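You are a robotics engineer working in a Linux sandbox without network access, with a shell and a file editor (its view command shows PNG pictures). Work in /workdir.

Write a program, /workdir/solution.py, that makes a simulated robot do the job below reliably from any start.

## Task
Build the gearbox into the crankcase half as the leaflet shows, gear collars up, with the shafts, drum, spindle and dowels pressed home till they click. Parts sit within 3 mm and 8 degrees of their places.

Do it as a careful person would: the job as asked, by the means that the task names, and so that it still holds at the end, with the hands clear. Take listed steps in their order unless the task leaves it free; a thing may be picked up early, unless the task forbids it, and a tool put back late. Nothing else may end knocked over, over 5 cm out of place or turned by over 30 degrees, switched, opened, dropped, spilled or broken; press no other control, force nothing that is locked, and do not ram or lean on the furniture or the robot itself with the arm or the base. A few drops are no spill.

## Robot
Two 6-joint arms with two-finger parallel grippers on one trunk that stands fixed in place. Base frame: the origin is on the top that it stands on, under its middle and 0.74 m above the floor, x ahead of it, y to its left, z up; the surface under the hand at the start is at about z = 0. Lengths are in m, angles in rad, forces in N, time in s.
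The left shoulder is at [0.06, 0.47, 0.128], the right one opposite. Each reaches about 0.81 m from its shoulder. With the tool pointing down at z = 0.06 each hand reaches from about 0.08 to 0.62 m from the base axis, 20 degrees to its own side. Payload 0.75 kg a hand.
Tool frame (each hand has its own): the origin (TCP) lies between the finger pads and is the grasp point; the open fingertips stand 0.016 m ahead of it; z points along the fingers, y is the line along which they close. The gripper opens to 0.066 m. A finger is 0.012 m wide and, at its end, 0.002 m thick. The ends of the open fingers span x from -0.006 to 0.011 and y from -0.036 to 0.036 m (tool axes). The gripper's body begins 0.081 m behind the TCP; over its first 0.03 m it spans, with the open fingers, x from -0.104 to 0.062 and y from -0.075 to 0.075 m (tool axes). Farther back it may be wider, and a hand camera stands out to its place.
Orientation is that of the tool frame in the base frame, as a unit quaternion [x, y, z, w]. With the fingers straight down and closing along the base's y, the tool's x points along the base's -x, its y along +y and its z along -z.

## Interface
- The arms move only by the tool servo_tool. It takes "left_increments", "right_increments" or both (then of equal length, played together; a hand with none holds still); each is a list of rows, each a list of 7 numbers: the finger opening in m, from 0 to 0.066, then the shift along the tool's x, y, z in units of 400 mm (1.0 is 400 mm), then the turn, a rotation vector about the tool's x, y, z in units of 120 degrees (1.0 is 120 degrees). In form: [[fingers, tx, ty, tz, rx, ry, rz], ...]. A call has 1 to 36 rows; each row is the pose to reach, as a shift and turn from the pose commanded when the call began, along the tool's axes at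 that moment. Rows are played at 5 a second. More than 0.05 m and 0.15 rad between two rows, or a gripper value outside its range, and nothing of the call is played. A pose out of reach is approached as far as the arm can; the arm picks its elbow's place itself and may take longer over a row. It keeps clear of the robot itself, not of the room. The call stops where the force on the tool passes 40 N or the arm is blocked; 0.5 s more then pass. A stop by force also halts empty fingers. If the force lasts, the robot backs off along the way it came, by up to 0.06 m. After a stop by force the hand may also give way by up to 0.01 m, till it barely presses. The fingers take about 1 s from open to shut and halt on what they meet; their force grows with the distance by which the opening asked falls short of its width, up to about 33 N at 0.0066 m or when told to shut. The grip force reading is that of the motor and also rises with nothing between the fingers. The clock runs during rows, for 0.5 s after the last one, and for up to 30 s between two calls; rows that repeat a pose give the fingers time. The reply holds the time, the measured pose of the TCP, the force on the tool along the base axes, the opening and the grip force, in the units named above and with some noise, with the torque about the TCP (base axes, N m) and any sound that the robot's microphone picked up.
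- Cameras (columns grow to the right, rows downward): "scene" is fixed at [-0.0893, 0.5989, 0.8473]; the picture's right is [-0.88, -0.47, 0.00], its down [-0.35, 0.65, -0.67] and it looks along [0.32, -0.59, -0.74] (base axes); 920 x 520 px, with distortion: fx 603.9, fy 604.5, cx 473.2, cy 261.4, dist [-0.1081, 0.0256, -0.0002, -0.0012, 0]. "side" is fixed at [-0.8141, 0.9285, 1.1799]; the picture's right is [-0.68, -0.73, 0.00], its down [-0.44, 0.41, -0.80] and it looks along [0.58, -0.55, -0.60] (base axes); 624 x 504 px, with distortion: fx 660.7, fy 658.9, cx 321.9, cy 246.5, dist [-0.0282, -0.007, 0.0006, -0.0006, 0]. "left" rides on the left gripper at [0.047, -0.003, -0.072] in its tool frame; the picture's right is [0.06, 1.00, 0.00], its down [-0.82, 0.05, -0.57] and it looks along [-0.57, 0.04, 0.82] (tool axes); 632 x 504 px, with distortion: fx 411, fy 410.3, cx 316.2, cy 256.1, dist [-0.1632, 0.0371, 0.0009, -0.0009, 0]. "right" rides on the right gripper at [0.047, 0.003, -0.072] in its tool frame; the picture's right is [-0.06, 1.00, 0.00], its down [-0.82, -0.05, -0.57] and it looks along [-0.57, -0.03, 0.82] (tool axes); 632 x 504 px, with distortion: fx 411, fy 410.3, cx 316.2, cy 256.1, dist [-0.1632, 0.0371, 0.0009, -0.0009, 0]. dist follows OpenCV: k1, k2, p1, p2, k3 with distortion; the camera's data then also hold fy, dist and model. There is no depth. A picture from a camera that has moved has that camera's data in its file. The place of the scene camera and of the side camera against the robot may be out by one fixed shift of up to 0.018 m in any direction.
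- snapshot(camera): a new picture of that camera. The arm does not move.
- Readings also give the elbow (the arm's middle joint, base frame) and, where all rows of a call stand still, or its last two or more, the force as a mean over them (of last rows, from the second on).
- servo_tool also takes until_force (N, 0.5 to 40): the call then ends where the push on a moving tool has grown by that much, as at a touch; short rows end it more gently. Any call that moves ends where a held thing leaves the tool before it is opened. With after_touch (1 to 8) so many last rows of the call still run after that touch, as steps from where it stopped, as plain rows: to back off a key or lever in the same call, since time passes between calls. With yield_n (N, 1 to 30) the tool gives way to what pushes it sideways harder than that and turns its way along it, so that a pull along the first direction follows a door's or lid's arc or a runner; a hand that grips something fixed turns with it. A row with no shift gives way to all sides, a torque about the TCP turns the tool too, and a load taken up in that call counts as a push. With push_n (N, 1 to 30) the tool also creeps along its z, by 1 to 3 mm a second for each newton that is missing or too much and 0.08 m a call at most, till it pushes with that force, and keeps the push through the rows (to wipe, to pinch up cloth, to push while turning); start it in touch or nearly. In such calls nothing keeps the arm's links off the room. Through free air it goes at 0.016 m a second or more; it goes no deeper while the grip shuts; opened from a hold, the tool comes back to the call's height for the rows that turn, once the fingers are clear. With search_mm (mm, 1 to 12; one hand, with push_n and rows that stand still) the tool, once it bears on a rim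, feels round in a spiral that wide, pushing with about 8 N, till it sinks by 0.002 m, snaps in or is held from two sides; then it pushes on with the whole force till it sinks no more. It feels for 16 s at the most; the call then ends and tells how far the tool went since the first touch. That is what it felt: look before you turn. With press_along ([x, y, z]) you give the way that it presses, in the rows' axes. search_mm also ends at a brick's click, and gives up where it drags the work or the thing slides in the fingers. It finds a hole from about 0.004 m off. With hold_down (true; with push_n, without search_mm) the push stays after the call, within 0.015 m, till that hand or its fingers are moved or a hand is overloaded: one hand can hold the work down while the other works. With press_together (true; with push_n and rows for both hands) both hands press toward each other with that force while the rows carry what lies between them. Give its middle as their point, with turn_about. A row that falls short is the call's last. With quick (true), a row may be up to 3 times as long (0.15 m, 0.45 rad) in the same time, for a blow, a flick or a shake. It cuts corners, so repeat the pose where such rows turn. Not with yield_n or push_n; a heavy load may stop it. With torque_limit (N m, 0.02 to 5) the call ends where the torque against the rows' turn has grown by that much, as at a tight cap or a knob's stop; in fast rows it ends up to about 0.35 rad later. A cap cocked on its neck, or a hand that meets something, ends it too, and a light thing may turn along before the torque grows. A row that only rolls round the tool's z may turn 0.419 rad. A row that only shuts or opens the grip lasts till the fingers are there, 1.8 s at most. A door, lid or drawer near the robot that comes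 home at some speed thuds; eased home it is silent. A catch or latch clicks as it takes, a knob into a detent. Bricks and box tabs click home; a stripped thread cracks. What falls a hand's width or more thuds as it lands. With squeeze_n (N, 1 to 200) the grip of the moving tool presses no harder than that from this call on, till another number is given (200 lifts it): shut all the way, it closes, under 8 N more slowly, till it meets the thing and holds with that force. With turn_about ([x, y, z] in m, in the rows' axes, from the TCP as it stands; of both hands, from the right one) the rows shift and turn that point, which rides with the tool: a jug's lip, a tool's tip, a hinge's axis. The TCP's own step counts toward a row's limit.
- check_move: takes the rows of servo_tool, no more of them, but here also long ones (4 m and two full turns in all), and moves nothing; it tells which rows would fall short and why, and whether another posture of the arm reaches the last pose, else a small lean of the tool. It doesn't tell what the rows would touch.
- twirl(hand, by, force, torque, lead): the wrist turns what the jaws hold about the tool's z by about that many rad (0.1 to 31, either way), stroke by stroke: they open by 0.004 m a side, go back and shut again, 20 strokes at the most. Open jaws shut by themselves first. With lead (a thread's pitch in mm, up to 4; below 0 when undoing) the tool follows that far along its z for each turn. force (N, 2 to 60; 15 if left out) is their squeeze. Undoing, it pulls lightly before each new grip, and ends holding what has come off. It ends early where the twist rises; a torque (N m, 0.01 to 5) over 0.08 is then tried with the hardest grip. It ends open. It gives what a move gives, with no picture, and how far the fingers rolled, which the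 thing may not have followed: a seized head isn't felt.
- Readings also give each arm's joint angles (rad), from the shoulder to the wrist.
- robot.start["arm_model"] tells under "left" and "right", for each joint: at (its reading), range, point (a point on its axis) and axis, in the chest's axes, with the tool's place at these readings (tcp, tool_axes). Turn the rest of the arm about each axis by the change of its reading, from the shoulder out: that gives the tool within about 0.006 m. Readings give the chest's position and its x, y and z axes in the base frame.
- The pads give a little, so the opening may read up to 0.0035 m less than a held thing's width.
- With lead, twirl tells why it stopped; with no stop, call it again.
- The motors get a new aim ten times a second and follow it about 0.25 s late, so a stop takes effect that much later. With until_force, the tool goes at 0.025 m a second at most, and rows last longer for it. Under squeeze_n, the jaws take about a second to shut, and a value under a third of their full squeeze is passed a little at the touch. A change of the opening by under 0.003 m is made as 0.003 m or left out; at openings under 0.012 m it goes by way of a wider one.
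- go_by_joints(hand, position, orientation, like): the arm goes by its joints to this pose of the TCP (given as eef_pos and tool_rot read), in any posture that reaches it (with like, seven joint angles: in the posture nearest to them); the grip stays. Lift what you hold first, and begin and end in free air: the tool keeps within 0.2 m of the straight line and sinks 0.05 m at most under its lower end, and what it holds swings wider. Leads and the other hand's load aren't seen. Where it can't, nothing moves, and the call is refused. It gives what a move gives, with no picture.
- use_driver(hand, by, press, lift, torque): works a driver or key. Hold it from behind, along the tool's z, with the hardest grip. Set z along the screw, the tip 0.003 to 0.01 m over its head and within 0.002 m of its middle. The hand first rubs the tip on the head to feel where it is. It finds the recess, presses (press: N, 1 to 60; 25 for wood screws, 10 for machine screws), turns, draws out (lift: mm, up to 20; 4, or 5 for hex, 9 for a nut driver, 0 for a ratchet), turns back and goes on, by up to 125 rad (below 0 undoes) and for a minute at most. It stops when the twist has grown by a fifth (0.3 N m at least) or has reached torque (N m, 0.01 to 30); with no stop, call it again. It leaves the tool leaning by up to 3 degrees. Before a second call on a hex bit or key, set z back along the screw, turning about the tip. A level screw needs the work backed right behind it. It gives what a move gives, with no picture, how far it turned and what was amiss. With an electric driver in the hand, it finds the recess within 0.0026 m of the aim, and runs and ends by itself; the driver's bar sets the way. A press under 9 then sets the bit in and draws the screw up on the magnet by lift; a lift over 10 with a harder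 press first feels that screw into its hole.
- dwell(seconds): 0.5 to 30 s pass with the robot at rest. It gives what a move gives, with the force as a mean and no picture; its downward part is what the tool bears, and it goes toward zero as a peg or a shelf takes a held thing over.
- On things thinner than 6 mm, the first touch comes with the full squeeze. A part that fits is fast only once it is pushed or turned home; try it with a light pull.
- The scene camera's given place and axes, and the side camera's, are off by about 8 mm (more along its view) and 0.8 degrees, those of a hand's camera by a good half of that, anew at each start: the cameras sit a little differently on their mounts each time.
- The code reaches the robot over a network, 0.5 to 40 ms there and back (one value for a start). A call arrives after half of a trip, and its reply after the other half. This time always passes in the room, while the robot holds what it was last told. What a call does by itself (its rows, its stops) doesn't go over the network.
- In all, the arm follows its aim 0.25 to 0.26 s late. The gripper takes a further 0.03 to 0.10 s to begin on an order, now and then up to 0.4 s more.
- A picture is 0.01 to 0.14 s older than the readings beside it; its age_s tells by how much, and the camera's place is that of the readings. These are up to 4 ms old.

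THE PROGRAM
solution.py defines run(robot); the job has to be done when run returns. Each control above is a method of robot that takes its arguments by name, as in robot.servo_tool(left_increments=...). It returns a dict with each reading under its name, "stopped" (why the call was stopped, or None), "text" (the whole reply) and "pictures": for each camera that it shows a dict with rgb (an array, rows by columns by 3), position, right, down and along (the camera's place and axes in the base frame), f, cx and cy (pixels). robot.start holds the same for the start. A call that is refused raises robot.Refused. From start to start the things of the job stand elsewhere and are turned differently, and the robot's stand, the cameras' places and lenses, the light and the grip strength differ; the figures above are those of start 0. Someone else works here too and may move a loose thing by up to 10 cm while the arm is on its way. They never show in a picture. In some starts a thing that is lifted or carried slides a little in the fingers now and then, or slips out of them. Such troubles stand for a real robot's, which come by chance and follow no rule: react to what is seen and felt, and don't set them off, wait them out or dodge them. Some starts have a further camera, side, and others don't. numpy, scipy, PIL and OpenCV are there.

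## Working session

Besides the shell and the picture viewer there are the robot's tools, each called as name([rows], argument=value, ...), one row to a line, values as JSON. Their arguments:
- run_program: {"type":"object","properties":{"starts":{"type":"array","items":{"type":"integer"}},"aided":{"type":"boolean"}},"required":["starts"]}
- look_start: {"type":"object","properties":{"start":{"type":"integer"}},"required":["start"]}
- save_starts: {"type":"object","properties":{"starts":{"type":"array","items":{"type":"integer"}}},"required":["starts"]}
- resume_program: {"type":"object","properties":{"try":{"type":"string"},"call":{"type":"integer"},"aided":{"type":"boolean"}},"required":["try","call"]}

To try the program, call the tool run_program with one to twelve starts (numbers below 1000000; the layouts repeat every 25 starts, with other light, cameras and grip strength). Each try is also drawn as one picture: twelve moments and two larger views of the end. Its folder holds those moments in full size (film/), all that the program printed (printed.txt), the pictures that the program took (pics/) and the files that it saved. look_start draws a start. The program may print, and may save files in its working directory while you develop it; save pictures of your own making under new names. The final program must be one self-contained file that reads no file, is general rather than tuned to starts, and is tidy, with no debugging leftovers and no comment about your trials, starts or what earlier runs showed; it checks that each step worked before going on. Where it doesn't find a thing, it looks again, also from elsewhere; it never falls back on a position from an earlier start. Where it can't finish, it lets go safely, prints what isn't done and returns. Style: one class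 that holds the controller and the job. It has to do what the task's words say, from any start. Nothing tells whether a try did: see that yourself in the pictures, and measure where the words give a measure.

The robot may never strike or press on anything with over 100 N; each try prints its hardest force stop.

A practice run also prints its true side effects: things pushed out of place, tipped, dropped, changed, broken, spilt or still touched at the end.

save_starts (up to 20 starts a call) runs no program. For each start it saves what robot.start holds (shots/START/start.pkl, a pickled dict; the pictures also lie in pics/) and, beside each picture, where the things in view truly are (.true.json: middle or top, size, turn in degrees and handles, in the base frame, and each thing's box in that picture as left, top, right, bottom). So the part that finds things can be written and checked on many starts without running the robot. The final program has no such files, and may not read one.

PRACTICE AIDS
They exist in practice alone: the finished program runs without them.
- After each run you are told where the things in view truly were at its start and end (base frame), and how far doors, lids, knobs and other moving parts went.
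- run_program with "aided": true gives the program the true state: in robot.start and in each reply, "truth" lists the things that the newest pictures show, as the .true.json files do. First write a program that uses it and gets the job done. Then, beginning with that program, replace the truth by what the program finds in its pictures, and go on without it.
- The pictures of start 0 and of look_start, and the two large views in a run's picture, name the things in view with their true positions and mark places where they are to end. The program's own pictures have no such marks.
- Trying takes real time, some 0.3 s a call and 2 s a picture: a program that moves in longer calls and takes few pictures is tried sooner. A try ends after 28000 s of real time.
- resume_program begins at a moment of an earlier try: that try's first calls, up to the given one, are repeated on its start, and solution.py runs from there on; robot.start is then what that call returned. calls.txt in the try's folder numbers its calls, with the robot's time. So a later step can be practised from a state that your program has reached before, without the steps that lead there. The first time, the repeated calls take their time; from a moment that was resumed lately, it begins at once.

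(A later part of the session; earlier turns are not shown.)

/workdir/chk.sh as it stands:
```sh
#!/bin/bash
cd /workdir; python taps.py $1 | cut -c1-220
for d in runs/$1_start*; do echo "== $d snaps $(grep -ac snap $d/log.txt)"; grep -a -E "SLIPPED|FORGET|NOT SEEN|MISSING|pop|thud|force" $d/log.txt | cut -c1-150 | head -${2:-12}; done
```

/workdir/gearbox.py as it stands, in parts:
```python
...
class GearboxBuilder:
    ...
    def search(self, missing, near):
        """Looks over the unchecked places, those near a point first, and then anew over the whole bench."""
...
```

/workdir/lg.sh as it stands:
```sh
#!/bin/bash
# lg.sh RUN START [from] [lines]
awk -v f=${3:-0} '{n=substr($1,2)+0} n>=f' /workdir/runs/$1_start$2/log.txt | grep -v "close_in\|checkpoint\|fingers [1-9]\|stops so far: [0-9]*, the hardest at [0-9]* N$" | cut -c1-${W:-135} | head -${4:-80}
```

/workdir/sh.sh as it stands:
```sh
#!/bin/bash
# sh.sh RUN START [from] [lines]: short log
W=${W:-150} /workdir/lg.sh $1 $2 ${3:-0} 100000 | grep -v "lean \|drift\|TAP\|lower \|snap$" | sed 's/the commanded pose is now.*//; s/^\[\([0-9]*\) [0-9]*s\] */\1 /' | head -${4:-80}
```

```bash
cd /workdir && ./chk.sh 061
```

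```text
061_start254 CS1. MS1. g1. g1. g1. FK1. g1. g1. FK1. g1. g1. W1. W1. SP8. DR1 DR1. PI1 PI1. ST1. DO1p. DO0F DO1ppp DO1 DO1p. L0 [982 1420s
061_start271 CS1. MS1. g1. g1. g1. FK1 FK1. g1. g1. FK1. g1. g0F g0!SF g1. W1. W1. SP8. DR1. PI1 PI1. ST1. DO2pp DO1 DO1p. DO1 DO1ppp DO1 DO1p. L0 [1175 1812s
061_start273 CS1. MS1. g1. g1. g1. FK2. g1. g1. FK1. g1. g1. W1. W1. SP3. DR1 DR1. PI1 PI1. ST2. DO1pp DO1 DO1p. DO1ppp DO1 DO1p. L0 [1006 1503s
061_start276 CS1. MS1. g1. g1. g1. FK1. g1. g1. FK1. g1. g1. W1. W1. SP2. DR1. PI1 PI1. ST1. DO1 DO1pp DO1 DO1p. DO1p. L0 [898 1296s
061_start277 CS1. MS1. g1. g1. g1. FK1. g0F g1. g1. FK1 FK1. g1. g1. W1. W1. SP4. DR1. PI1 PI1. ST5. DO1p. DO1p. L0 [899 1291s
061_start280 CS1. MS1. g1. g1. g1. FK1. g0F g1. g1. FK1. g1. g1. W1. W1. SP2. DR1. PI2. ST1. DO1pp DO1 DO13 DO4p. DO1pp DO1 DO1 DO1p. L0 [1266 1803s
== runs/061_start254 snaps 6
[833 1180s]    rest moved [0. 0. 0.] rot [-0.  0.  0.] tilt 90.0 found 0.00  MISSING
[836 1183s] FORGET case dowel
== runs/061_start271 snaps 6
[487 678s]    rest moved [0. 0. 0.] rot [-0. -0.  0.] tilt 0.0 found 0.00  MISSING
[490 680s] FORGET smallest countershaft gear
[505 702s] SLIPPED smallest countershaft gear width 0.0 at [124.2 -13.1  44.3]
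[506 703s] FORGET smallest countershaft gear
== runs/061_start273 snaps 6
== runs/061_start276 snaps 6
== runs/061_start277 snaps 6
[270 371s]    rest moved [0. 0. 0.] rot [-0. -0.  0.] tilt 0.0 found 0.12  MISSING
[273 373s] FORGET medium mainshaft gear
== runs/061_start280 snaps 6
[305 415s]    rest moved [0. 0. 0.] rot [-0.  0. -0.] tilt 0.0 found 0.01  MISSING
[308 416s] FORGET medium mainshaft gear
```

```bash
cd /workdir && cat st.sh; ./st.sh 061 254 "kick spindle" 70 | cut -c1-210
```

```text
#!/bin/bash
# st.sh RUN START STAGE [lines]: short log of a stage
a=$(grep "== checkpoint $3$" /workdir/runs/$1_start$2/log.txt | sed 's/^\[\([0-9]*\).*/\1/')
/workdir/sh.sh $1 $2 $a 100000 | awk -v s="STAGE $3 " '{print} index($0,s){exit}' | grep -v "fingers\|thud" | sed 's/array(//g; s/truth-fit/tf/; s/rot \[[^]]*\] //; s/missing.*//; s/  */ /g' | head -${4:-60}
```

```bash
cd /workdir && ./st.sh 061 271 "kick spindle" 70 | cut -c1-210; cat taps.py | head -40
```

```text
"""Dev: taps per insertion. usage: taps.py RUNPREFIX...   (p=fingertip presses, F forget, S slipped, ! force stop)"""
import sys,glob,re
short={'mainshaft':'MS','countershaft':'CS','kick spindle':'SP','shift drum':'DR','kick pinion':'PI','oil strainer':'ST','case dowel':'DO','shift fork':'FK','thrust washer':'W'}
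for r in sys.argv[1:]:
    for f in sorted(glob.glob(f'/workdir/runs/{r}*/log.txt')):
        out=[]; cur=None; looks=0; last=''
        for l in open(f):
            m=re.search(r'\] plan (.*?) \[',l); last=l
            if 'look_down' in l: looks+=1
            if m:
                if looks>2: out.append(['L',looks,'',0])
                looks=0; cur=[short.get(m.group(1),'g'),0,'',0]; out.append(cur)
            elif cur is not None:
                if 'TAP ' in l:
                    if cur[3]: cur[2]+='p'
                    else: cur[1]+=1
                if re.search(r'fingers [1-9]',l) and cur[1]: cur[3]=1
                if 'FORGET' in l: cur[2]+='F'
                if 'SLIPPED' in l: cur[2]+='S'
                if re.search(r'<servo_tool> (?!None)',l): cur[2]+='!'
                if 'STAGE' in l: cur[2]+='.' if 'done' in l else ' FAILED'
                if 'Traceback' in l: cur[2]+=' CRASH'
        print(f.split('/')[-2],' '.join(f'{a}{b}{c}' for a,b,c,_ in out),'L%d'%looks,last.split(']')[0])
```

```bash
cd /workdir && cat sh.sh; grep -a -n "checkpoint\|STAGE" runs/061_start254/log.txt | cut -c1-120 | sed -n 20,45p
```

```text
#!/bin/bash
# sh.sh RUN START [from] [lines]: short log
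W=${W:-150} /workdir/lg.sh $1 $2 ${3:-0} 100000 | grep -v "lean \|drift\|TAP\|lower \|snap$" | sed 's/the commanded pose is now.*//; s/^\[\([0-9]*\) [0-9]*s\] */\1 /' | head -${4:-80}
197:[409 498s] STAGE 9 large mainshaft gear done
198:[409 498s] == checkpoint 10
217:[441 541s] STAGE 10 smallest countershaft gear done
218:[441 541s] == checkpoint 11
236:[470 597s] STAGE 11 thrust washer done
237:[470 597s] == checkpoint 12
258:[504 693s] STAGE 12 thrust washer done
259:[504 693s] == checkpoint 13
323:[637 833s] STAGE 13 kick spindle done
324:[637 833s] == checkpoint 14
355:[691 950s] STAGE 14 shift drum done
356:[691 950s] == checkpoint 15
386:[754 1044s] STAGE 15 kick pinion done
387:[754 1044s] == checkpoint 16
405:[782 1072s] STAGE 16 oil strainer done
406:[782 1072s] == checkpoint 17
428:[830 1157s] STAGE 17 case dowel done
429:[830 1157s] == checkpoint 18
508:[982 1420s] STAGE 18 case dowel done
```

```bash
cd /workdir && sed -n 259,323p runs/061_start254/log.txt | cut -c1-230; echo; a=$(grep -an "checkpoint 13" runs/061_start271/log.txt | cut -d: -f1); b=$(grep -an "STAGE 13" runs/061_start271/log.txt | cut -d: -f1); sed -n ${a},${b}p runs/061_start271/log.txt | cut -c1-230
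```

```text
[504 693s] == checkpoint 13
[504 696s] plan kick spindle [459.3 146.3  58. ] axis [0. 0. 1.] cost 15.4 left (0, 40) risk 0 to [ 347.2 -129.6   28.4] 4s
[507 701s]    rest moved [ 3.2 -0.5  0.1] rot [-0.1 -0.  -0.1] tilt 0.0 found 0.77  
[509 702s]    rest moved [0.7 0.1 0.5] rot [-0.1 -0.  -0.1] tilt 0.0 found 0.66  
[510 703s]    fingers 27 -> 26.7 tool moved [-0.3  1.5 -1.9]
[517 705s]    close_in 7 -> [-0.3  0.6 -0.7]
[518 705s]    fingers 0 -> 13.9 tool moved [ 0.3 -0.5  0.2]
[520 707s]    held moved [ 1.4 -0.5  0.1] rot [ 0.2 -1.8 -0.2] tilt 0.9 found 0.73  w 13.9
[522 711s]    held moved [0.2 0.1 0. ] rot [-0.1  0.1  0.1] tilt 0.4 found 0.68  w 13.9
[524 713s]    held moved [ 0.   0.1 -0. ] rot [-0.  -0.1  0. ] tilt 0.2 found 0.66  w 13.9
[524 714s]    drift [-1.  -0.3  0.5] 0.50
[533 720s]    TAP 1 to [ 0.9  0.2 -0.5] q2 0.74
[534 721s]      lean 4 [ 1.7  0.  -0.7] F [ 2. -9.  8.]
[535 722s]      lean 7 [ 1.8 -0.2 -0.7] F [ 1. -4. 10.]
[536 722s]      lean 10 [ 2.1 -0.4 -0.6] F [-1.  5. 11.]
[540 726s]    held moved [-1.5  1.3  0.1] rot [-0.2  2.   0.2] tilt 2.3 found 0.65  w 13.9
[540 728s]    drift [-1.1 -0.4  0.6] 0.49
[544 731s]    TAP 1 to [ 0.5 -0.7  0.4] q2 0.78
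[545 732s]      lean 4 [ 2.  -1.6 -0.9] F [1. 0. 6.]
[546 733s]      lean 7 [ 2.7 -2.  -0.9] F [-2.  8.  7.]
[547 734s]      lean 10 [ 4.3 -3.  -1.2] F [-2.  7. 11.]
[551 737s]    held moved [-5.6  3.2  1. ] rot [ 0.3  7.4 -0.3] tilt 7.5 found 0.65  w 13.9
[553 738s]    held moved [-0.2  0.   0. ] rot [ 0.   0.2 -0. ] tilt 0.3 found 0.68  w 13.9
[553 741s]    drift [-0.7 -0.9  1. ] 0.51
[557 743s]    TAP 1 to [-0.7 -1.2  0.7] q2 1.05
[558 744s]      lean 4 [-0.  -1.7  0.6] F [ 2. -6.  7.]
[559 745s]      lean 7 [ 0.2 -1.9  0.6] F [ 1. -2.  9.]
[560 746s]      lean 10 [ 0.5 -1.5  0.2] F [ 1. -1. 13.]
[564 749s]    held moved [ 0.  -0.2 -0.6] rot [-0.1 -1.1  0. ] tilt 1.5 found 0.67  w 13.9
[564 753s]    drift [-0.7 -0.9  1.2] 0.51
[572 757s]    TAP 1 to [-0.5 -0.5 -0.4] q2 1.03
[573 759s]      lean 4 [-0.5 -0.7 -0.4] F [-1.  4.  6.]
[574 760s]      lean 7 [-0.4 -0.8 -0.4] F [-1.  4.  9.]
[575 761s]      lean 10 [-0.5 -0.8 -0.5] F [-1.  4. 13.]
[579 765s]    held moved [-0.1  0.1 -0. ] rot [-0.   0.1  0. ] tilt 0.3 found 0.66  w 13.9
[579 766s]    drift [-0.7 -0.8  0.8] 0.52
[585 770s]    TAP 1 to [-0.  -0.4  0.3] q2 1.02
[586 772s]      lean 4 [-0.1 -0.2 -0.2] F [-2.  8.  5.]
[587 773s]      lean 7 [-0.2 -0.2 -0.2] F [-0.  2. 10.]
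[588 775s]      lean 10 [-0.2 -0.4 -0.2] F [-1.  7. 13.]
[592 779s]    held moved [-0.2  0.1 -0. ] rot [ 0.   0.2 -0. ] tilt 0.3 found 0.67  w 13.9
[592 781s]    drift [-0.9 -0.8  0.9] 0.53
[596 785s]    TAP 1 to [ 1.5 -0.6 -0.3] q2 1.03
[597 786s]      lean 4 [ 3.2 -1.9 -0.5] F [ 0. -1.  6.]
[598 787s]      lean 7 [ 4.7 -3.8 -0.6] F [ 3. -8. 11.]
[599 789s]      lean 10 [ 5.9 -4.6 -0.8] F [-1.  2. 13.]
[603 792s]    held moved [-3.9  3.5  0. ] rot [-0.6  5.1  0.7] tilt 5.0 found 0.62  w 13.9
[605 794s]    held moved [-1.8  0.8  1. ] rot [ 0.2  2.7 -0.3] tilt 2.8 found 0.70  w 13.9
[607 796s]    held moved [-0.1  0.   0. ] rot [ 0.   0.1 -0. ] tilt 0.1 found 0.73  w 13.9
[607 799s]    drift [-1.  -1.   1.5] 0.55
[612 804s]    TAP 1 to [ 0.4 -0.7  0.9] q2 1.20
[613 805s]      lean 4 [ 0.5 -0.8  0.8] F [-1.  2.  6.]
[614 807s]      lean 7 [ 0.4 -0.9  0.7] F [-0.  2.  9.]
[615 808s]      lean 10 [ 0.9 -1.3  0.6] F [ 1. -1. 14.]
[619 812s]    held moved [-0.6  0.5  0.1] rot [-0.   0.8  0. ] tilt 0.5 found 0.73  w 13.9
[619 815s]    drift [-0.8 -1.   1.2] 0.54
[627 823s]    TAP 2 to [-0.6 -1.3  0.3] q2 1.15
[628 824s]      lean 4 [-0.8  1.4 -9.9] F [ 0. -1.  3.]
[630 827s]      lean 7 [ -0.3   0.8 -10.2] F [-1.  5. 10.]
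[630 827s]    lower 2 to 29.6 got 31.0
[632 829s]      lean 8 [ -0.2   0.5 -10.5] F [ 0. -1. 12.]
[633 830s]    <servo_tool> None | heard: snap
[633 830s]      lean 13 [  0.1   0.9 -11.3] F [-1.  1. 18.]
[635 832s]    fingers 22 -> 22.1 tool moved [-0.   0.1 -0.1]
[637 833s] STAGE 13 kick spindle done

[599 883s] == checkpoint 13
[599 885s] plan kick spindle [487.9 182.2  58. ] axis [0. 0. 1.] cost 9.8 left (-20, 30) risk 0 to [353.3 -80.1  28.5] 2s
[602 890s]    rest moved [ 1.6 -0.2  0.2] rot [0.1 0.  0.3] tilt 0.0 found 0.73  
[604 891s]    rest moved [ 0.1 -0.1  0.3] rot [-0.1  0.  -0.1] tilt 0.0 found 0.72  
[605 892s]    fingers 27 -> 26.6 tool moved [ 0.3  1.2 -0.9]
[609 893s]    close_in 4 -> [0.3 0.1 0.7]
[610 894s]    fingers 0 -> 14.1 tool moved [ 0.3  0.1 -0.1]
[612 897s]    held moved [ 1.  -0.5 -0. ] rot [ 0.1 -0.4 -0. ] tilt 0.3 found 0.70  w 14.1
[614 900s]    held moved [-0.   0.2 -0.3] rot [-0.1 -0.   0.1] tilt 0.7 found 0.68  w 14.1
[616 902s]    held moved [0. 0. 0.] rot [-0. -0.  0.] tilt 0.3 found 0.67  w 14.1
[616 904s]    drift [0.1 0.1 0.2] 0.51
[621 908s]    TAP 2 to [-0.5 -0.4  0.1] q2 0.98
[622 910s]      lean 4 [ 0.7 -1.  -1. ] F [ 2. -6.  8.]
[623 911s]      lean 7 [ 1.9 -1.6 -1.2] F [ 2. -5. 12.]
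[624 912s]      lean 10 [ 2.6 -1.4 -1.1] F [-1.  4. 12.]
[628 919s]    held moved [-2.8  1.5  0.3] rot [ 0.1  2.9 -0.1] tilt 2.6 found 0.31  w 14.1
[630 922s]    held moved [-0.   0.  -0.1] rot [-0.   0.2  0. ] tilt 0.3 found 0.61  w 14.1
[630 925s]    drift [-0.  -0.1 -0. ] 0.50
[635 928s]    TAP 1 to [ 0.  -0.4  0.4] q2 1.04
[636 928s]      lean 4 [ 0.   0.7 -0.7] F [-1.  4.  4.]
[637 929s]      lean 7 [ 0.   0.7 -0.7] F [ 1. -3. 11.]
[638 930s]      lean 10 [ 0.3  0.7 -0.7] F [ 1. -1. 13.]
[642 934s]    held moved [-0.6  0.5  0. ] rot [-0.2  0.8  0.1] tilt 1.0 found 0.61  w 14.1
[642 937s]    drift [0.  0.2 0.2] 0.50
[650 942s]    TAP 2 to [-0.1 -0.8 -0.4] q2 1.02
[651 942s]      lean 4 [ 0.1 -0.4 -1. ] F [-0. -1.  8.]
[652 944s]      lean 7 [ 0.6 -0.8 -1.1] F [-0. -1. 11.]
[653 945s]      lean 10 [ 2.9 -0.8 -1.6] F [-0.  1. 14.]
[654 947s]      lean 10 [ 3.9 -1.6 -1.4] F [ 1. -4. 15.]
[658 950s]    held moved [-2.5  0.9  0.4] rot [ 0.5  2.8 -0.3] tilt 3.0 found 0.55  w 14.1
[660 952s]    held moved [-0.4  0.   0. ] rot [ 0.2 -0.  -0.1] tilt 0.3 found 0.61  w 14.1
[660 953s]    drift [ 0.3 -0.   0.1] 0.52
[667 958s]    TAP 2 to [ 0.2 -0.4 -0.7] q2 1.15
[668 959s]      lean 4 [ 0.3 -0.4 -0.7] F [ 1. -2.  7.]
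[669 960s]      lean 7 [ 0.6 -0.4 -0.7] F [ 0.  0. 11.]
[670 961s]      lean 10 [ 1.4 -1.4 -0.7] F [ 1.  1. 12.]
[674 964s]    held moved [-0.7  1.   0.2] rot [-0.4  0.7  0.3] tilt 1.0 found 0.62  w 14.1
[674 965s]    drift [0.5 0.1 0.2] 0.52
[681 969s]    TAP 1 to [ 0.  -0.1 -0.3] q2 1.10
[682 970s]      lean 4 [ 0.3 -0.1 -1.1] F [ 1. -2.  8.]
[683 971s]      lean 7 [ 1.5 -0.5 -1.2] F [ 0.  0. 10.]
[684 972s]      lean 10 [ 2.5 -1.  -1.4] F [ 1.  1. 13.]
[688 975s]    held moved [-1.5  1.1  0.2] rot [-0.1  1.8  0.1] tilt 2.0 found 0.61  w 14.1
[688 978s]    drift [0.4 0.1 0.1] 0.52
[692 981s]    TAP 1 to [ 1.1  0.3 -0.7] q2 1.15
[693 982s]      lean 4 [ 2.3 -0.7 -0.9] F [-1.  3.  5.]
[694 983s]      lean 7 [ 3.2 -1.8 -0.9] F [0. 1. 8.]
[695 984s]      lean 10 [ 4.3 -2.6 -1.3] F [ 1. -1. 13.]
[699 987s]    held moved [-3.8  2.5  0.4] rot [-0.1  5.6  0.1] tilt 5.3 found 0.62  w 14.1
[701 988s]    held moved [ 0.4 -0.2 -0.1] rot [-0.2 -1.6  0.2] tilt 1.3 found 0.65  w 14.1
[701 990s]    drift [ 0.5 -0.1  0.3] 0.51
[705 994s]    TAP 1 to [ 0.  -0.2  0.4] q2 1.31
[706 994s]      lean 4 [-0.4  0.2 -0.2] F [-1.  5.  5.]
[707 995s]      lean 7 [-0.   0.2 -0.2] F [-1.  4.  9.]
[708 996s]      lean 10 [ 0.4  0.1 -0.2] F [ 1. -1. 14.]
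[712 999s]    held moved [-1.   0.3  0.2] rot [ 0.3  2.2 -0.3] tilt 1.9 found 0.63  w 14.1
[714 1000s]    held moved [ 0.4 -0.1 -0.2] rot [-0.2 -1.6  0.2] tilt 1.3 found 0.63  w 14.1
[714 1002s]    drift [0.7 0.2 0.1] 0.52
[719 1006s]    TAP 2 to [ 1.4  0.7 -0.7] q2 1.31
[720 1007s]      lean 4 [ 1.2  0.7 -1.7] F [-0.  2.  5.]
[721 1008s]      lean 7 [-0.3  2.1 -8.7] F [ 1. -2.  8.]
[723 1010s]      lean 7 [-0.1  1.6 -9.1] F [ 1. -1.  9.]
[723 1010s]    lower 2 to 28.6 got 31.0
[725 1013s]      lean 8 [ 0.1  1.3 -9.2] F [ 2. -4. 12.]
[726 1014s]      lean 13 [ 0.8  0.6 -9.9] F [ 1. -3. 17.]
[727 1015s]      lean 17 [  1.1   0.9 -10.7] F [ 2. -3. 20.]
[728 1016s]      lean 21 [  0.9   0.6 -12.2] F [ 3. -5. 25.]
[729 1017s]      lean 25 [  0.3   1.  -15.6] F [ 2. -4. 28.]
[730 1018s]    <servo_tool> None | heard: snap
[730 1018s]      lean 28 [ -5.8   3.5 -36. ] F [ 4. -8. 23.]
[732 1019s]    fingers 22 -> 22.0 tool moved [0.2 0.4 0.1]
[734 1021s] STAGE 13 kick spindle done
```

```bash
cd /workdir && cat > tmp/t60.py <<'EOF'
import glob, re, numpy as np, collections
rows = collections.defaultdict(list)
num = lambda s: np.array([float(x) for x in re.findall(r'-?\d+\.?\d*', s)])
for f in sorted(glob.glob('runs/0[56]*/log.txt')):
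    if int(f[5:8]) < 55: continue
    cur = None
    for l in open(f, errors='ignore'):
        m = re.search(r'\] plan (.*?) \[.*cost \S+ (left|right) \((.*?)\)', l)
        if m:
            cur = dict(name=m.group(1), hand=m.group(2), att=m.group(3), taps=[], sunk=None, f=f[5:-8]); rows[m.group(1)].append(cur)
        elif cur is not None and cur['sunk'] is None:
            m = re.search(r'TAP \d+ to \[(.*?)\]', l)
            if m: cur['taps'].append(num(m.group(1)))
            m = re.search(r'lean \d+ \[(.*?)\]', l)
            if m and cur['taps'] and num(m.group(1))[2] < -5: cur['sunk'] = num(m.group(1))
for name in ('countershaft', 'mainshaft', 'kick spindle', 'shift drum', 'case dowel', 'oil strainer'):
    for hand in ('left', 'right'):
        rs = [r for r in rows[name] if r['sunk'] is not None and r['hand'] == hand]
        if not rs: continue
        s = np.array([r['sunk'][:2] for r in rs]); t = np.array([r['taps'][0][:2] for r in rs])
        print(name, hand, len(rs), 'sunk mean', s.mean(0).round(2), 'sd', s.std(0).round(2), 'first tap', t.mean(0).round(2), t.std(0).round(2), 'taps', np.bincount([len(r['taps']) for r in rs])[1:])
for r in rows['kick spindle']:
    if r['sunk'] is not None: print(r['f'], r['hand'], r['att'], len(r['taps']), r['taps'][0][:2], r['taps'][-1][:2], r['sunk'])
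EOF
python tmp/t60.py
```

```text
countershaft left 36 sunk mean [-0.79  0.96] sd [0.84 0.78] first tap [-0.04 -0.27] [0.69 0.57] taps [34  2]
mainshaft left 36 sunk mean [-0.71  1.15] sd [1.03 1.57] first tap [ 0.21 -0.26] [0.63 0.62] taps [36]
kick spindle left 34 sunk mean [-0.96  0.93] sd [0.9  1.67] first tap [ 0.1  -0.07] [0.62 0.67] taps [21  5  2  1  0  2  1  2]
kick spindle right 7 sunk mean [-0.9  -1.31] sd [0.8  0.96] first tap [0.36 0.04] [0.57 0.28] taps [6 1]
shift drum left 22 sunk mean [0.27 0.3 ] sd [0.55 0.71] first tap [ 0.3  -0.16] [0.53 0.37] taps [21  1]
shift drum right 12 sunk mean [-0.27 -0.89] sd [1.15 1.27] first tap [0.19 0.08] [0.32 0.54] taps [11  0  0  1]
case dowel left 25 sunk mean [-0.04  0.68] sd [1.41 1.63] first tap [ 0.5  -0.35] [1.02 0.6 ] taps [20  4  1]
case dowel right 71 sunk mean [-0.6  -0.92] sd [1.15 1.11] first tap [0.45 0.24] [0.92 0.73] taps [47 14  4  2  3  0  0  1]
oil strainer left 2 sunk mean [-0.35  1.1 ] sd [0.25 0.1 ] first tap [ 0.05 -1.1 ] [0.25 0.6 ] taps [1 1]
oil strainer right 26 sunk mean [-0.29 -0.4 ] sd [0.57 0.47] first tap [-0.04  0.41] [0.47 0.7 ] taps [18  6  1  0  1]
055_start1 left 30, 30 1 [ 0.2 -0.6] [ 0.2 -0.6] [ -0.    0.7 -10.4]
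055_start11 left -20, 30 6 [ 1.2 -0.9] [-1.2 -0.7] [ 0.2 -0.6 -6.6]
055_start13 right 50, 50 1 [ 1.1 -0. ] [ 1.1 -0. ] [ 0.3 -2.  -5.5]
055_start3 left -20, 30 1 [0.6 0.7] [0.6 0.7] [ -0.5   1.9 -11.5]
055_start6 left 20, 20 6 [ 1.  -0.2] [ 0.9 -0.1] [ -0.9   0.7 -11.7]
055_start8 left 30, 30 2 [-1.  -1.3] [ 0.8 -0.4] [ -1.    0.1 -11.7]
056_start12 right 60, 40 1 [-0.  -0.1] [-0.  -0.1] [-2.3 -1.6 -7.5]
056_start14 left 10, 30 1 [0.4 0.2] [0.4 0.2] [ -1.1  -1.9 -10.6]
056_start2 left 20, 30 1 [0.7 0.6] [0.7 0.6] [ -2.   -3.  -13.8]
056_start2 right -16, 30 1 [0.8 0.6] [0.8 0.6] [-1.6 -0.5 -7.2]
056_start5 left -20, 30 1 [0.  0.5] [0.  0.5] [ -2.9  -2.8 -14. ]
056_start5 left -60, 35 1 [1.1 1. ] [1.1 1. ] [-0.3  3.7 -8.5]
056_start5 left -121, 35 1 [-0.9 -1.1] [-0.9 -1.1] [-1.5  2.8 -9.7]
056_start7 left 10, 30 1 [-0.1  0.4] [-0.1  0.4] [ -2.9  -3.4 -14.6]
056_start7 right 40, 45 1 [-0.5 -0.2] [-0.5 -0.2] [-1.1 -1.2 -7.1]
056_start9 left 20, 20 1 [-0.4 -0.5] [-0.4 -0.5] [ -1.3   3.8 -18.6]
056_start9 right 32, 40 1 [-0.1 -0.2] [-0.1 -0.2] [ -0.5  -3.1 -10.5]
057_start201 left 30, 30 1 [ 0.1 -0.1] [ 0.1 -0.1] [ -0.9   0.  -11. ]
057_start203 left -20, 30 1 [1.  0.5] [1.  0.5] [-0.4  1.3 -9.6]
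057_start206 left 20, 20 1 [0.6 0.8] [0.6 0.8] [-0.3  2.7 -9.2]
057_start210 left -10, 30 1 [ 0.1 -0.3] [ 0.1 -0.3] [-2.   0.5 -7.6]
057_start213 right 50, 50 2 [1.  0.3] [-0.4  1.1] [ -0.8  -0.  -10.3]
057_start218 left 20, 30 1 [-0.7 -0. ] [-0.7 -0. ] [ -1.3   2.2 -10.5]
058_start227 left 20, 30 7 [ 0.1 -0.3] [-0.9 -0.2] [ -1.9   1.1 -10.1]
058_start230 left -20, 30 2 [-0.4 -0.1] [1.  0.4] [-0.8  1.6 -9.3]
058_start232 left 10, 30 1 [-1.  -0.6] [-1.  -0.6] [ -2.1   1.9 -11.3]
058_start233 left 30, 30 1 [ 1.1 -0.7] [ 1.1 -0.7] [ -0.9   0.2 -11.3]
058_start234 left 20, 20 1 [-0.5 -0.2] [-0.5 -0.2] [ -0.3   0.2 -10.3]
058_start236 left -20, 30 1 [ 0.6 -0.6] [ 0.6 -0.6] [-0.2  0.8 -9.3]
059_start237 right 60, 40 1 [ 0.2 -0.1] [ 0.2 -0.1] [ -0.3  -0.8 -10. ]
059_start239 left 10, 30 1 [0.  0.3] [0.  0.3] [-2.4  1.  -8.2]
059_start240 left -10, 30 2 [-0.4 -0.9] [ 0.9 -0.2] [  0.4   1.7 -11.7]
059_start241 left 0, 30 3 [0.2 1.5] [ 0.4 -0.6] [-1.4  1.8 -9.9]
059_start242 left -10, 20 1 [ 0.4 -0. ] [ 0.4 -0. ] [  0.4   2.3 -11.4]
059_start244 left -10, 30 1 [ 0.  -0.8] [ 0.  -0.8] [ -0.1   1.  -11.6]
061_start254 left 0, 40 8 [0.9 0.2] [-0.6 -1.3] [-0.8  1.4 -9.9]
061_start271 left -20, 30 8 [-0.5 -0.4] [1.4 0.7] [-0.3  2.1 -8.7]
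061_start273 left 40, 30 3 [-0.6  0.9] [ 1.3 -0. ] [-0.9  1.7 -9. ]
061_start276 left 30, 30 2 [-0.2  0.4] [0.3 0.9] [ -0.8   2.3 -11.6]
061_start277 left 20, 30 4 [-0.4 -1.2] [ 0.5 -0.3] [-2.1  0.8 -9.3]
061_start280 left -20, 30 2 [0.1 0.3] [1.3 0.1] [  0.5   1.  -11.6]
```

```bash
cd /workdir && a=$(grep -an "checkpoint 17" runs/061_start280/log.txt | cut -d: -f1); b=$(grep -an "STAGE 17" runs/061_start280/log.txt | cut -d: -f1); sed -n ${a},${b}p runs/061_start280/log.txt | cut -c1-150 | sed 's/  */ /g' | grep -v "lean [46] " | head -170
```

```text
[764 1031s] == checkpoint 17
[764 1039s] plan case dowel [ 324.1 -305. 4.9] axis [-1. 0.3 0. ] cost 7.9 right (165, 45) risk 0 to [328.9 71.5 44.8] 8s
[767 1045s] rest moved [ 0.3 0.1 -0.2] rot [-0.1 -0. -0.1] tilt 90.0 found 0.51 
[769 1046s] rest moved [0.3 0.1 0.1] rot [ 0.1 -0. 0.1] tilt 90.0 found 0.60 
[770 1046s] fingers 22 -> 21.9 tool moved [-0.5 -0.2 -0.5]
[773 1048s] close_in 3 -> [-0. 0.2 0.7]
[774 1048s] fingers 0 -> 8.4 tool moved [0.2 0.4 0. ]
[776 1050s] held moved [-0.2 0. -0.3] rot [0. 0.1 0. ] tilt 90.0 found 0.67 w 8.4
[778 1054s] held moved [0.1 0.1 0.7] rot [0. 0.9 0. ] tilt 1.1 found 0.64 w 8.4
[780 1056s] held moved [-0.1 -0.1 0.1] rot [ 0. -0.2 0. ] tilt 0.2 found 0.69 w 8.4
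[780 1060s] drift [-0.1 0.3 1.6] 0.64
[785 1064s] TAP 1 to [-0.4 -0.2 0. ] q2 1.56
[788 1066s] lean 8 [-0.4 -1.7 -7.8] F [ 1. -0. 8.]
[788 1066s] lower 0 to 50.3 got 48.7
[790 1068s] fingers 16 -> 16.5 tool moved [-0.5 -0.4 -1. ]
[792 1071s] drift [0.1 0.4 1.6] 0.64
[792 1071s] seat moved [0.2 0.1 0.3] rot [ 0.1 -0. 0.1] tilt 0.1 found 0.52 drop 4.0 -> up 0.3
[795 1078s] drift [0.1 0.7 0.3] 0.57
[803 1082s] TAP 3 to [1. 0.1 1.6] q2 1.16
[804 1083s] lean 7 [ 0.6 -0.3 1.2] F [ 2. 4. 14.]
[805 1084s] lean 8 [ 0.6 -0.5 1.2] F [ 2. 4. 14.]
[806 1085s] lean 13 [ 0.4 -1. 1.1] F [ 3. 5. 21.]
[807 1086s] lean 17 [ 0.4 -0.9 1.1] F [ 2. 4. 26.]
[808 1087s] lean 21 [ 0.4 -1.2 1.1] F [-1. -2. 29.]
[809 1087s] lean 25 [ 0.4 -1. 1.1] F [ 1. 2. 35.]
[813 1096s] drift [0.2 0.8 0.3] 0.57
[820 1100s] TAP 3 to [0. 1. 1.5] q2 1.16
[821 1101s] lean 8 [-0.3 0.6 1.3] F [ 2. 2. 16.]
[822 1102s] lean 13 [-0.7 0.4 1.5] F [ 1. 1. 21.]
[823 1103s] lean 17 [-1.2 -0.5 1.2] F [-2. -6. 22.]
[824 1104s] lean 21 [-1.4 -0.6 1.1] F [-0. -1. 29.]
[825 1105s] lean 25 [-1.5 -0.9 1.1] F [-4. -7. 31.]
[828 1161s] plan case dowel [328.9 71.5 56.8] axis [-0. -0. -1.] cost 15.4 right (-130, -45) risk 0 to [ 200. -112. 4.9] 54s
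[830 1176s] drift [-0. 0.4 1.4] 0.70
[830 1176s] rest moved [ 0.6 0.5 -0. ] rot [ 0. -0. -0.] tilt 180.0 found 0.60 
[832 1180s] rest moved [ 0. 0.2 -0. ] rot [-0. -0. 0.] tilt 180.0 found 0.52 
[833 1181s] fingers 22 -> 21.9 tool moved [-0. -0.1 -0.3]
[841 1185s] close_in 8 -> [-1.3 1. 0.4]
[842 1185s] fingers 0 -> 8.4 tool moved [ 1.5 -0.5 0.5]
[844 1188s] held moved [0.3 0.2 0.4] rot [-0.2 0.9 -0.1] tilt 179.6 found 0.65 w 8.4
[846 1194s] held moved [ 0. 0.4 -0.1] rot [ 0. -0.8 0. ] tilt 88.9 found 0.66 w 8.4
[850 1199s] TAP 1 to [1.6 0.4 0.6] q2 2.45
[851 1200s] lower 1 to 4.4 got 5.2
[853 1201s] fingers 16 -> 16.5 tool moved [0.1 0.2 0.3]
[855 1214s] plan case dowel [ 200. -100. 4.9] axis [0. 1. 0.] cost 7.6 left (-90, 40) risk 0 to [328.9 71.5 44.8] 12s
[858 1222s] rest moved [ 4.6 -1.7 -0.8] rot [-0.1 0. -0.1] tilt 90.0 found 0.64 
[860 1224s] rest moved [ 0.1 -0.7 -0.3] rot [-0.2 0. -0.2] tilt 90.0 found 0.59 
[861 1225s] fingers 22 -> 22.2 tool moved [ 0.1 0.2 -0.4]
[864 1226s] close_in 3 -> [0.1 0.3 0.4]
[865 1227s] fingers 0 -> 8.4 tool moved [-0.9 -1.4 0.7]
[867 1229s] held moved [-0.2 -5.3 -0.3] rot [ 0. -2. 0.] tilt 90.8 found 0.41 w 8.4
[869 1234s] held moved [-0.1 0. 0. ] rot [-0. 0.3 -0. ] tilt 0.8 found 0.54 w 8.4
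[871 1237s] held moved [ 0.1 0.1 -0.1] rot [ 0. -0.4 0. ] tilt 0.7 found 0.49 w 8.4
[871 1239s] drift [-0.4 0.4 1. ] 0.41
[876 1244s] TAP 1 to [ 3.1 -1.4 0.4] q2 1.83
[879 1248s] lean 8 [ 4.4 -0.1 -5.2] F [-1. 2. 13.]
[883 1253s] held moved [0. 0.1 0. ] rot [-0. -0.3 -0. ] tilt 0.6 found 0.50 w 8.4
[883 1255s] drift [-0.5 -0. 0.8] 0.40
[887 1259s] TAP 1 to [ 1.1 -0.5 0. ] q2 1.85
[890 1263s] lean 8 [ 1.5 1.4 -5. ] F [-1. 1. 12.]
[894 1267s] held moved [ 0.1 0.1 -0.1] rot [ 0. -0.5 0.1] tilt 0.8 found 0.49 w 8.4
[894 1269s] drift [-0.4 -0. 0.7] 0.40
[901 1274s] TAP 1 to [ 1.3 -1.2 0.5] q2 1.85
[904 1278s] lean 8 [ 0.2 0.8 -4.5] F [-1. -0. 12.]
[908 1283s] held moved [0. 0. 0.] rot [-0. -0.1 -0. ] tilt 0.5 found 0.50 w 8.4
[908 1285s] drift [-0.3 0.1 0. ] 0.38
[915 1292s] TAP 1 to [ 1.5 -1.6 -0.2] q2 1.85
[918 1295s] lean 8 [ 1.5 -1.2 -4.3] F [-4. 4. 15.]
[922 1300s] held moved [ 0.1 0.3 -0. ] rot [-0. -1. -0.1] tilt 1.3 found 0.54 w 8.4
[922 1302s] drift [0.1 0.1 0.8] 0.39
[930 1309s] TAP 1 to [ 1.8 -1.6 0.6] q2 1.84
[933 1313s] lean 8 [ 2.1 -0.8 -5.1] F [-4. 3. 14.]
[937 1317s] held moved [-0. -0.1 0. ] rot [0. 0.3 0. ] tilt 0.8 found 0.50 w 8.4
[937 1319s] drift [-0.2 0.2 0.9] 0.40
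[942 1325s] TAP 1 to [ 0.6 0.3 -0.9] q2 1.87
[945 1329s] lean 8 [-0.6 1.5 -5. ] F [ 4. -1. 14.]
[949 1333s] held moved [ 0. 0.2 -0. ] rot [-0. -0.6 -0. ] tilt 0.8 found 0.55 w 8.4
[949 1335s] drift [-0.3 -0.3 0.1] 0.40
[953 1340s] TAP 1 to [-1.1 0.1 -1.6] q2 1.87
[956 1344s] lean 8 [-1.9 1.1 -4.4] F [ 1. -0. 14.]
[960 1347s] held moved [0. 0.1 0. ] rot [ 0. -0.2 0. ] tilt 0.4 found 0.56 w 8.4
[960 1349s] drift [-0.2 0.1 0.9] 0.40
[967 1354s] TAP 1 to [ 2. -1.1 0.5] q2 1.86
[970 1359s] lean 8 [ 2.5 0.5 -4.8] F [-3. 3. 15.]
[974 1364s] held moved [-0. 0. -0.1] rot [-0. -0.2 -0.1] tilt 0.6 found 0.54 w 8.4
[974 1365s] drift [-0.1 0.1 1. ] 0.41
[978 1370s] TAP 1 to [-0.6 -0.2 -0.9] q2 1.86
[981 1373s] lean 8 [-2.2 1.3 -4.9] F [ 1. -1. 13.]
[985 1377s] held moved [ 0.1 0.1 -0. ] rot [ 0. -0.3 0. ] tilt 0.8 found 0.55 w 8.4
[985 1379s] drift [-0.1 0. 0.8] 0.40
[989 1383s] TAP 1 to [-1. -0. -1.] q2 1.89
[992 1387s] lean 8 [-2.3 1. -4.8] F [ 1. -1. 12.]
[996 1391s] held moved [ 0.1 0.1 -0. ] rot [ 0. -0.5 -0. ] tilt 0.6 found 0.58 w 8.4
[996 1393s] drift [-0.1 0. 0.1] 0.40
[1002 1398s] TAP 1 to [ 1.3 -0.9 0.8] q2 1.86
[1005 1402s] lean 8 [ 1.6 0.9 -4.3] F [-0. 1. 12.]
[1009 1407s] held moved [-0. 0. 0.1] rot [-0. 0. -0.] tilt 0.5 found 0.55 w 8.4
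[1009 1410s] drift [ 0.2 -0.2 0.6] 0.40
[1014 1415s] TAP 2 to [ 0.5 -0.4 -1.4] q2 1.87
[1017 1419s] lean 8 [ 0.2 -0.4 -4.7] F [-1. 1. 15.]
[1021 1429s] held moved [0. 0.2 0.6] rot [-0. -1.5 0. ] tilt 91.5 found 0.62 w 8.4
[1028 1434s] TAP 1 to [ 0.1 0.1 -0.6] q2 1.55
[1028 1434s] lower 0 to 3.3 got 3.2
[1030 1435s] fingers 16 -> 16.5 tool moved [-1. -0.1 -0.2]
[1032 1445s] plan case dowel [ 204.6 -102.3 3.8] axis [-0. 1. 0.] cost 12.1 right (-90, 30) risk 0 to [328.9 71.5 44.8] 8s
[1035 1452s] rest moved [ 0.4 4.2 -0. ] rot [-0. 0. -0.1] tilt 90.0 found 0.67 
[1037 1454s] rest moved [ 0.2 -0.2 0.8] rot [ 0. -0. 0.] tilt 90.0 found 0.63 
[1038 1454s] fingers 22 -> 22.5 tool moved [-0.4 -0.3 -1.6]
[1041 1456s] close_in 3 -> [ 0.1 0.4 -0.2]
[1042 1457s] fingers 0 -> 8.4 tool moved [ 0.7 -0.1 0.2]
[1044 1459s] held moved [ 0.1 -0.2 0.4] rot [-0. -0.2 0. ] tilt 90.4 found 0.62 w 8.4
[1047 1467s] held moved [-0.1 -0.2 -0.1] rot [-0. -0.6 -0. ] tilt 0.6 found 0.62 w 8.4
[1049 1469s] held moved [-0.1 0.2 0.3] rot [0.1 0.5 0.1] tilt 0.8 found 0.63 w 8.4
[1049 1471s] drift [-0.4 0.7 1.8] 0.69
[1052 1474s] TAP 1 to [-0.1 0.2 -0.6] q2 1.76
[1055 1477s] lean 8 [-0.5 -0.3 -2.8] F [-1. -2. 12.]
[1059 1482s] held moved [-0.1 -0.2 0.1] rot [-0.1 -0.6 -0.1] tilt 0.5 found 0.64 w 8.4
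[1059 1483s] drift [-0.3 0.6 1.9] 0.67
[1067 1489s] TAP 1 to [ 0.5 -0.3 -0. ] q2 1.76
[1070 1494s] lean 8 [ 0.2 -0.7 -3. ] F [-1. -2. 11.]
[1074 1497s] held moved [-0.1 -0. 0.1] rot [ 0. -0.2 0.1] tilt 0.3 found 0.65 w 8.4
[1074 1499s] drift [-0.1 0.4 2. ] 0.69
[1083 1506s] TAP 1 to [-1.4 0.7 -1.1] q2 1.78
[1086 1510s] lean 8 [-1.3 -0.2 -2.6] F [ 0. 0. 13.]
[1090 1514s] held moved [ 0. -0. -0.] rot [-0. -0.2 -0. ] tilt 0.4 found 0.66 w 8.4
[1090 1516s] drift [-0.2 0.5 1.8] 0.67
[1094 1520s] TAP 1 to [ 0.5 0.8 -0.2] q2 1.76
[1096 1524s] lower 0 to 50.6 got 46.1
[1098 1525s] fingers 16 -> 16.5 tool moved [0. 0.3 0.5]
[1100 1528s] drift [0.1 0.3 1.5] 0.64
[1100 1529s] seat moved [0.2 0.3 1.2] rot [ 0. -0.4 0. ] tilt 0.4 found 0.51 drop 4.0 -> up 1.2
[1103 1538s] drift [0.3 1. 0.3] 0.57
[1110 1543s] TAP 3 to [0.5 0.5 2.5] q2 1.16
[1111 1544s] <servo_tool> None | heard: snap
[1111 1544s] lean 7 [-0.1 0.4 1.2] F [-1. -2. 17.]
[1114 1547s] STAGE 17 case dowel done
```

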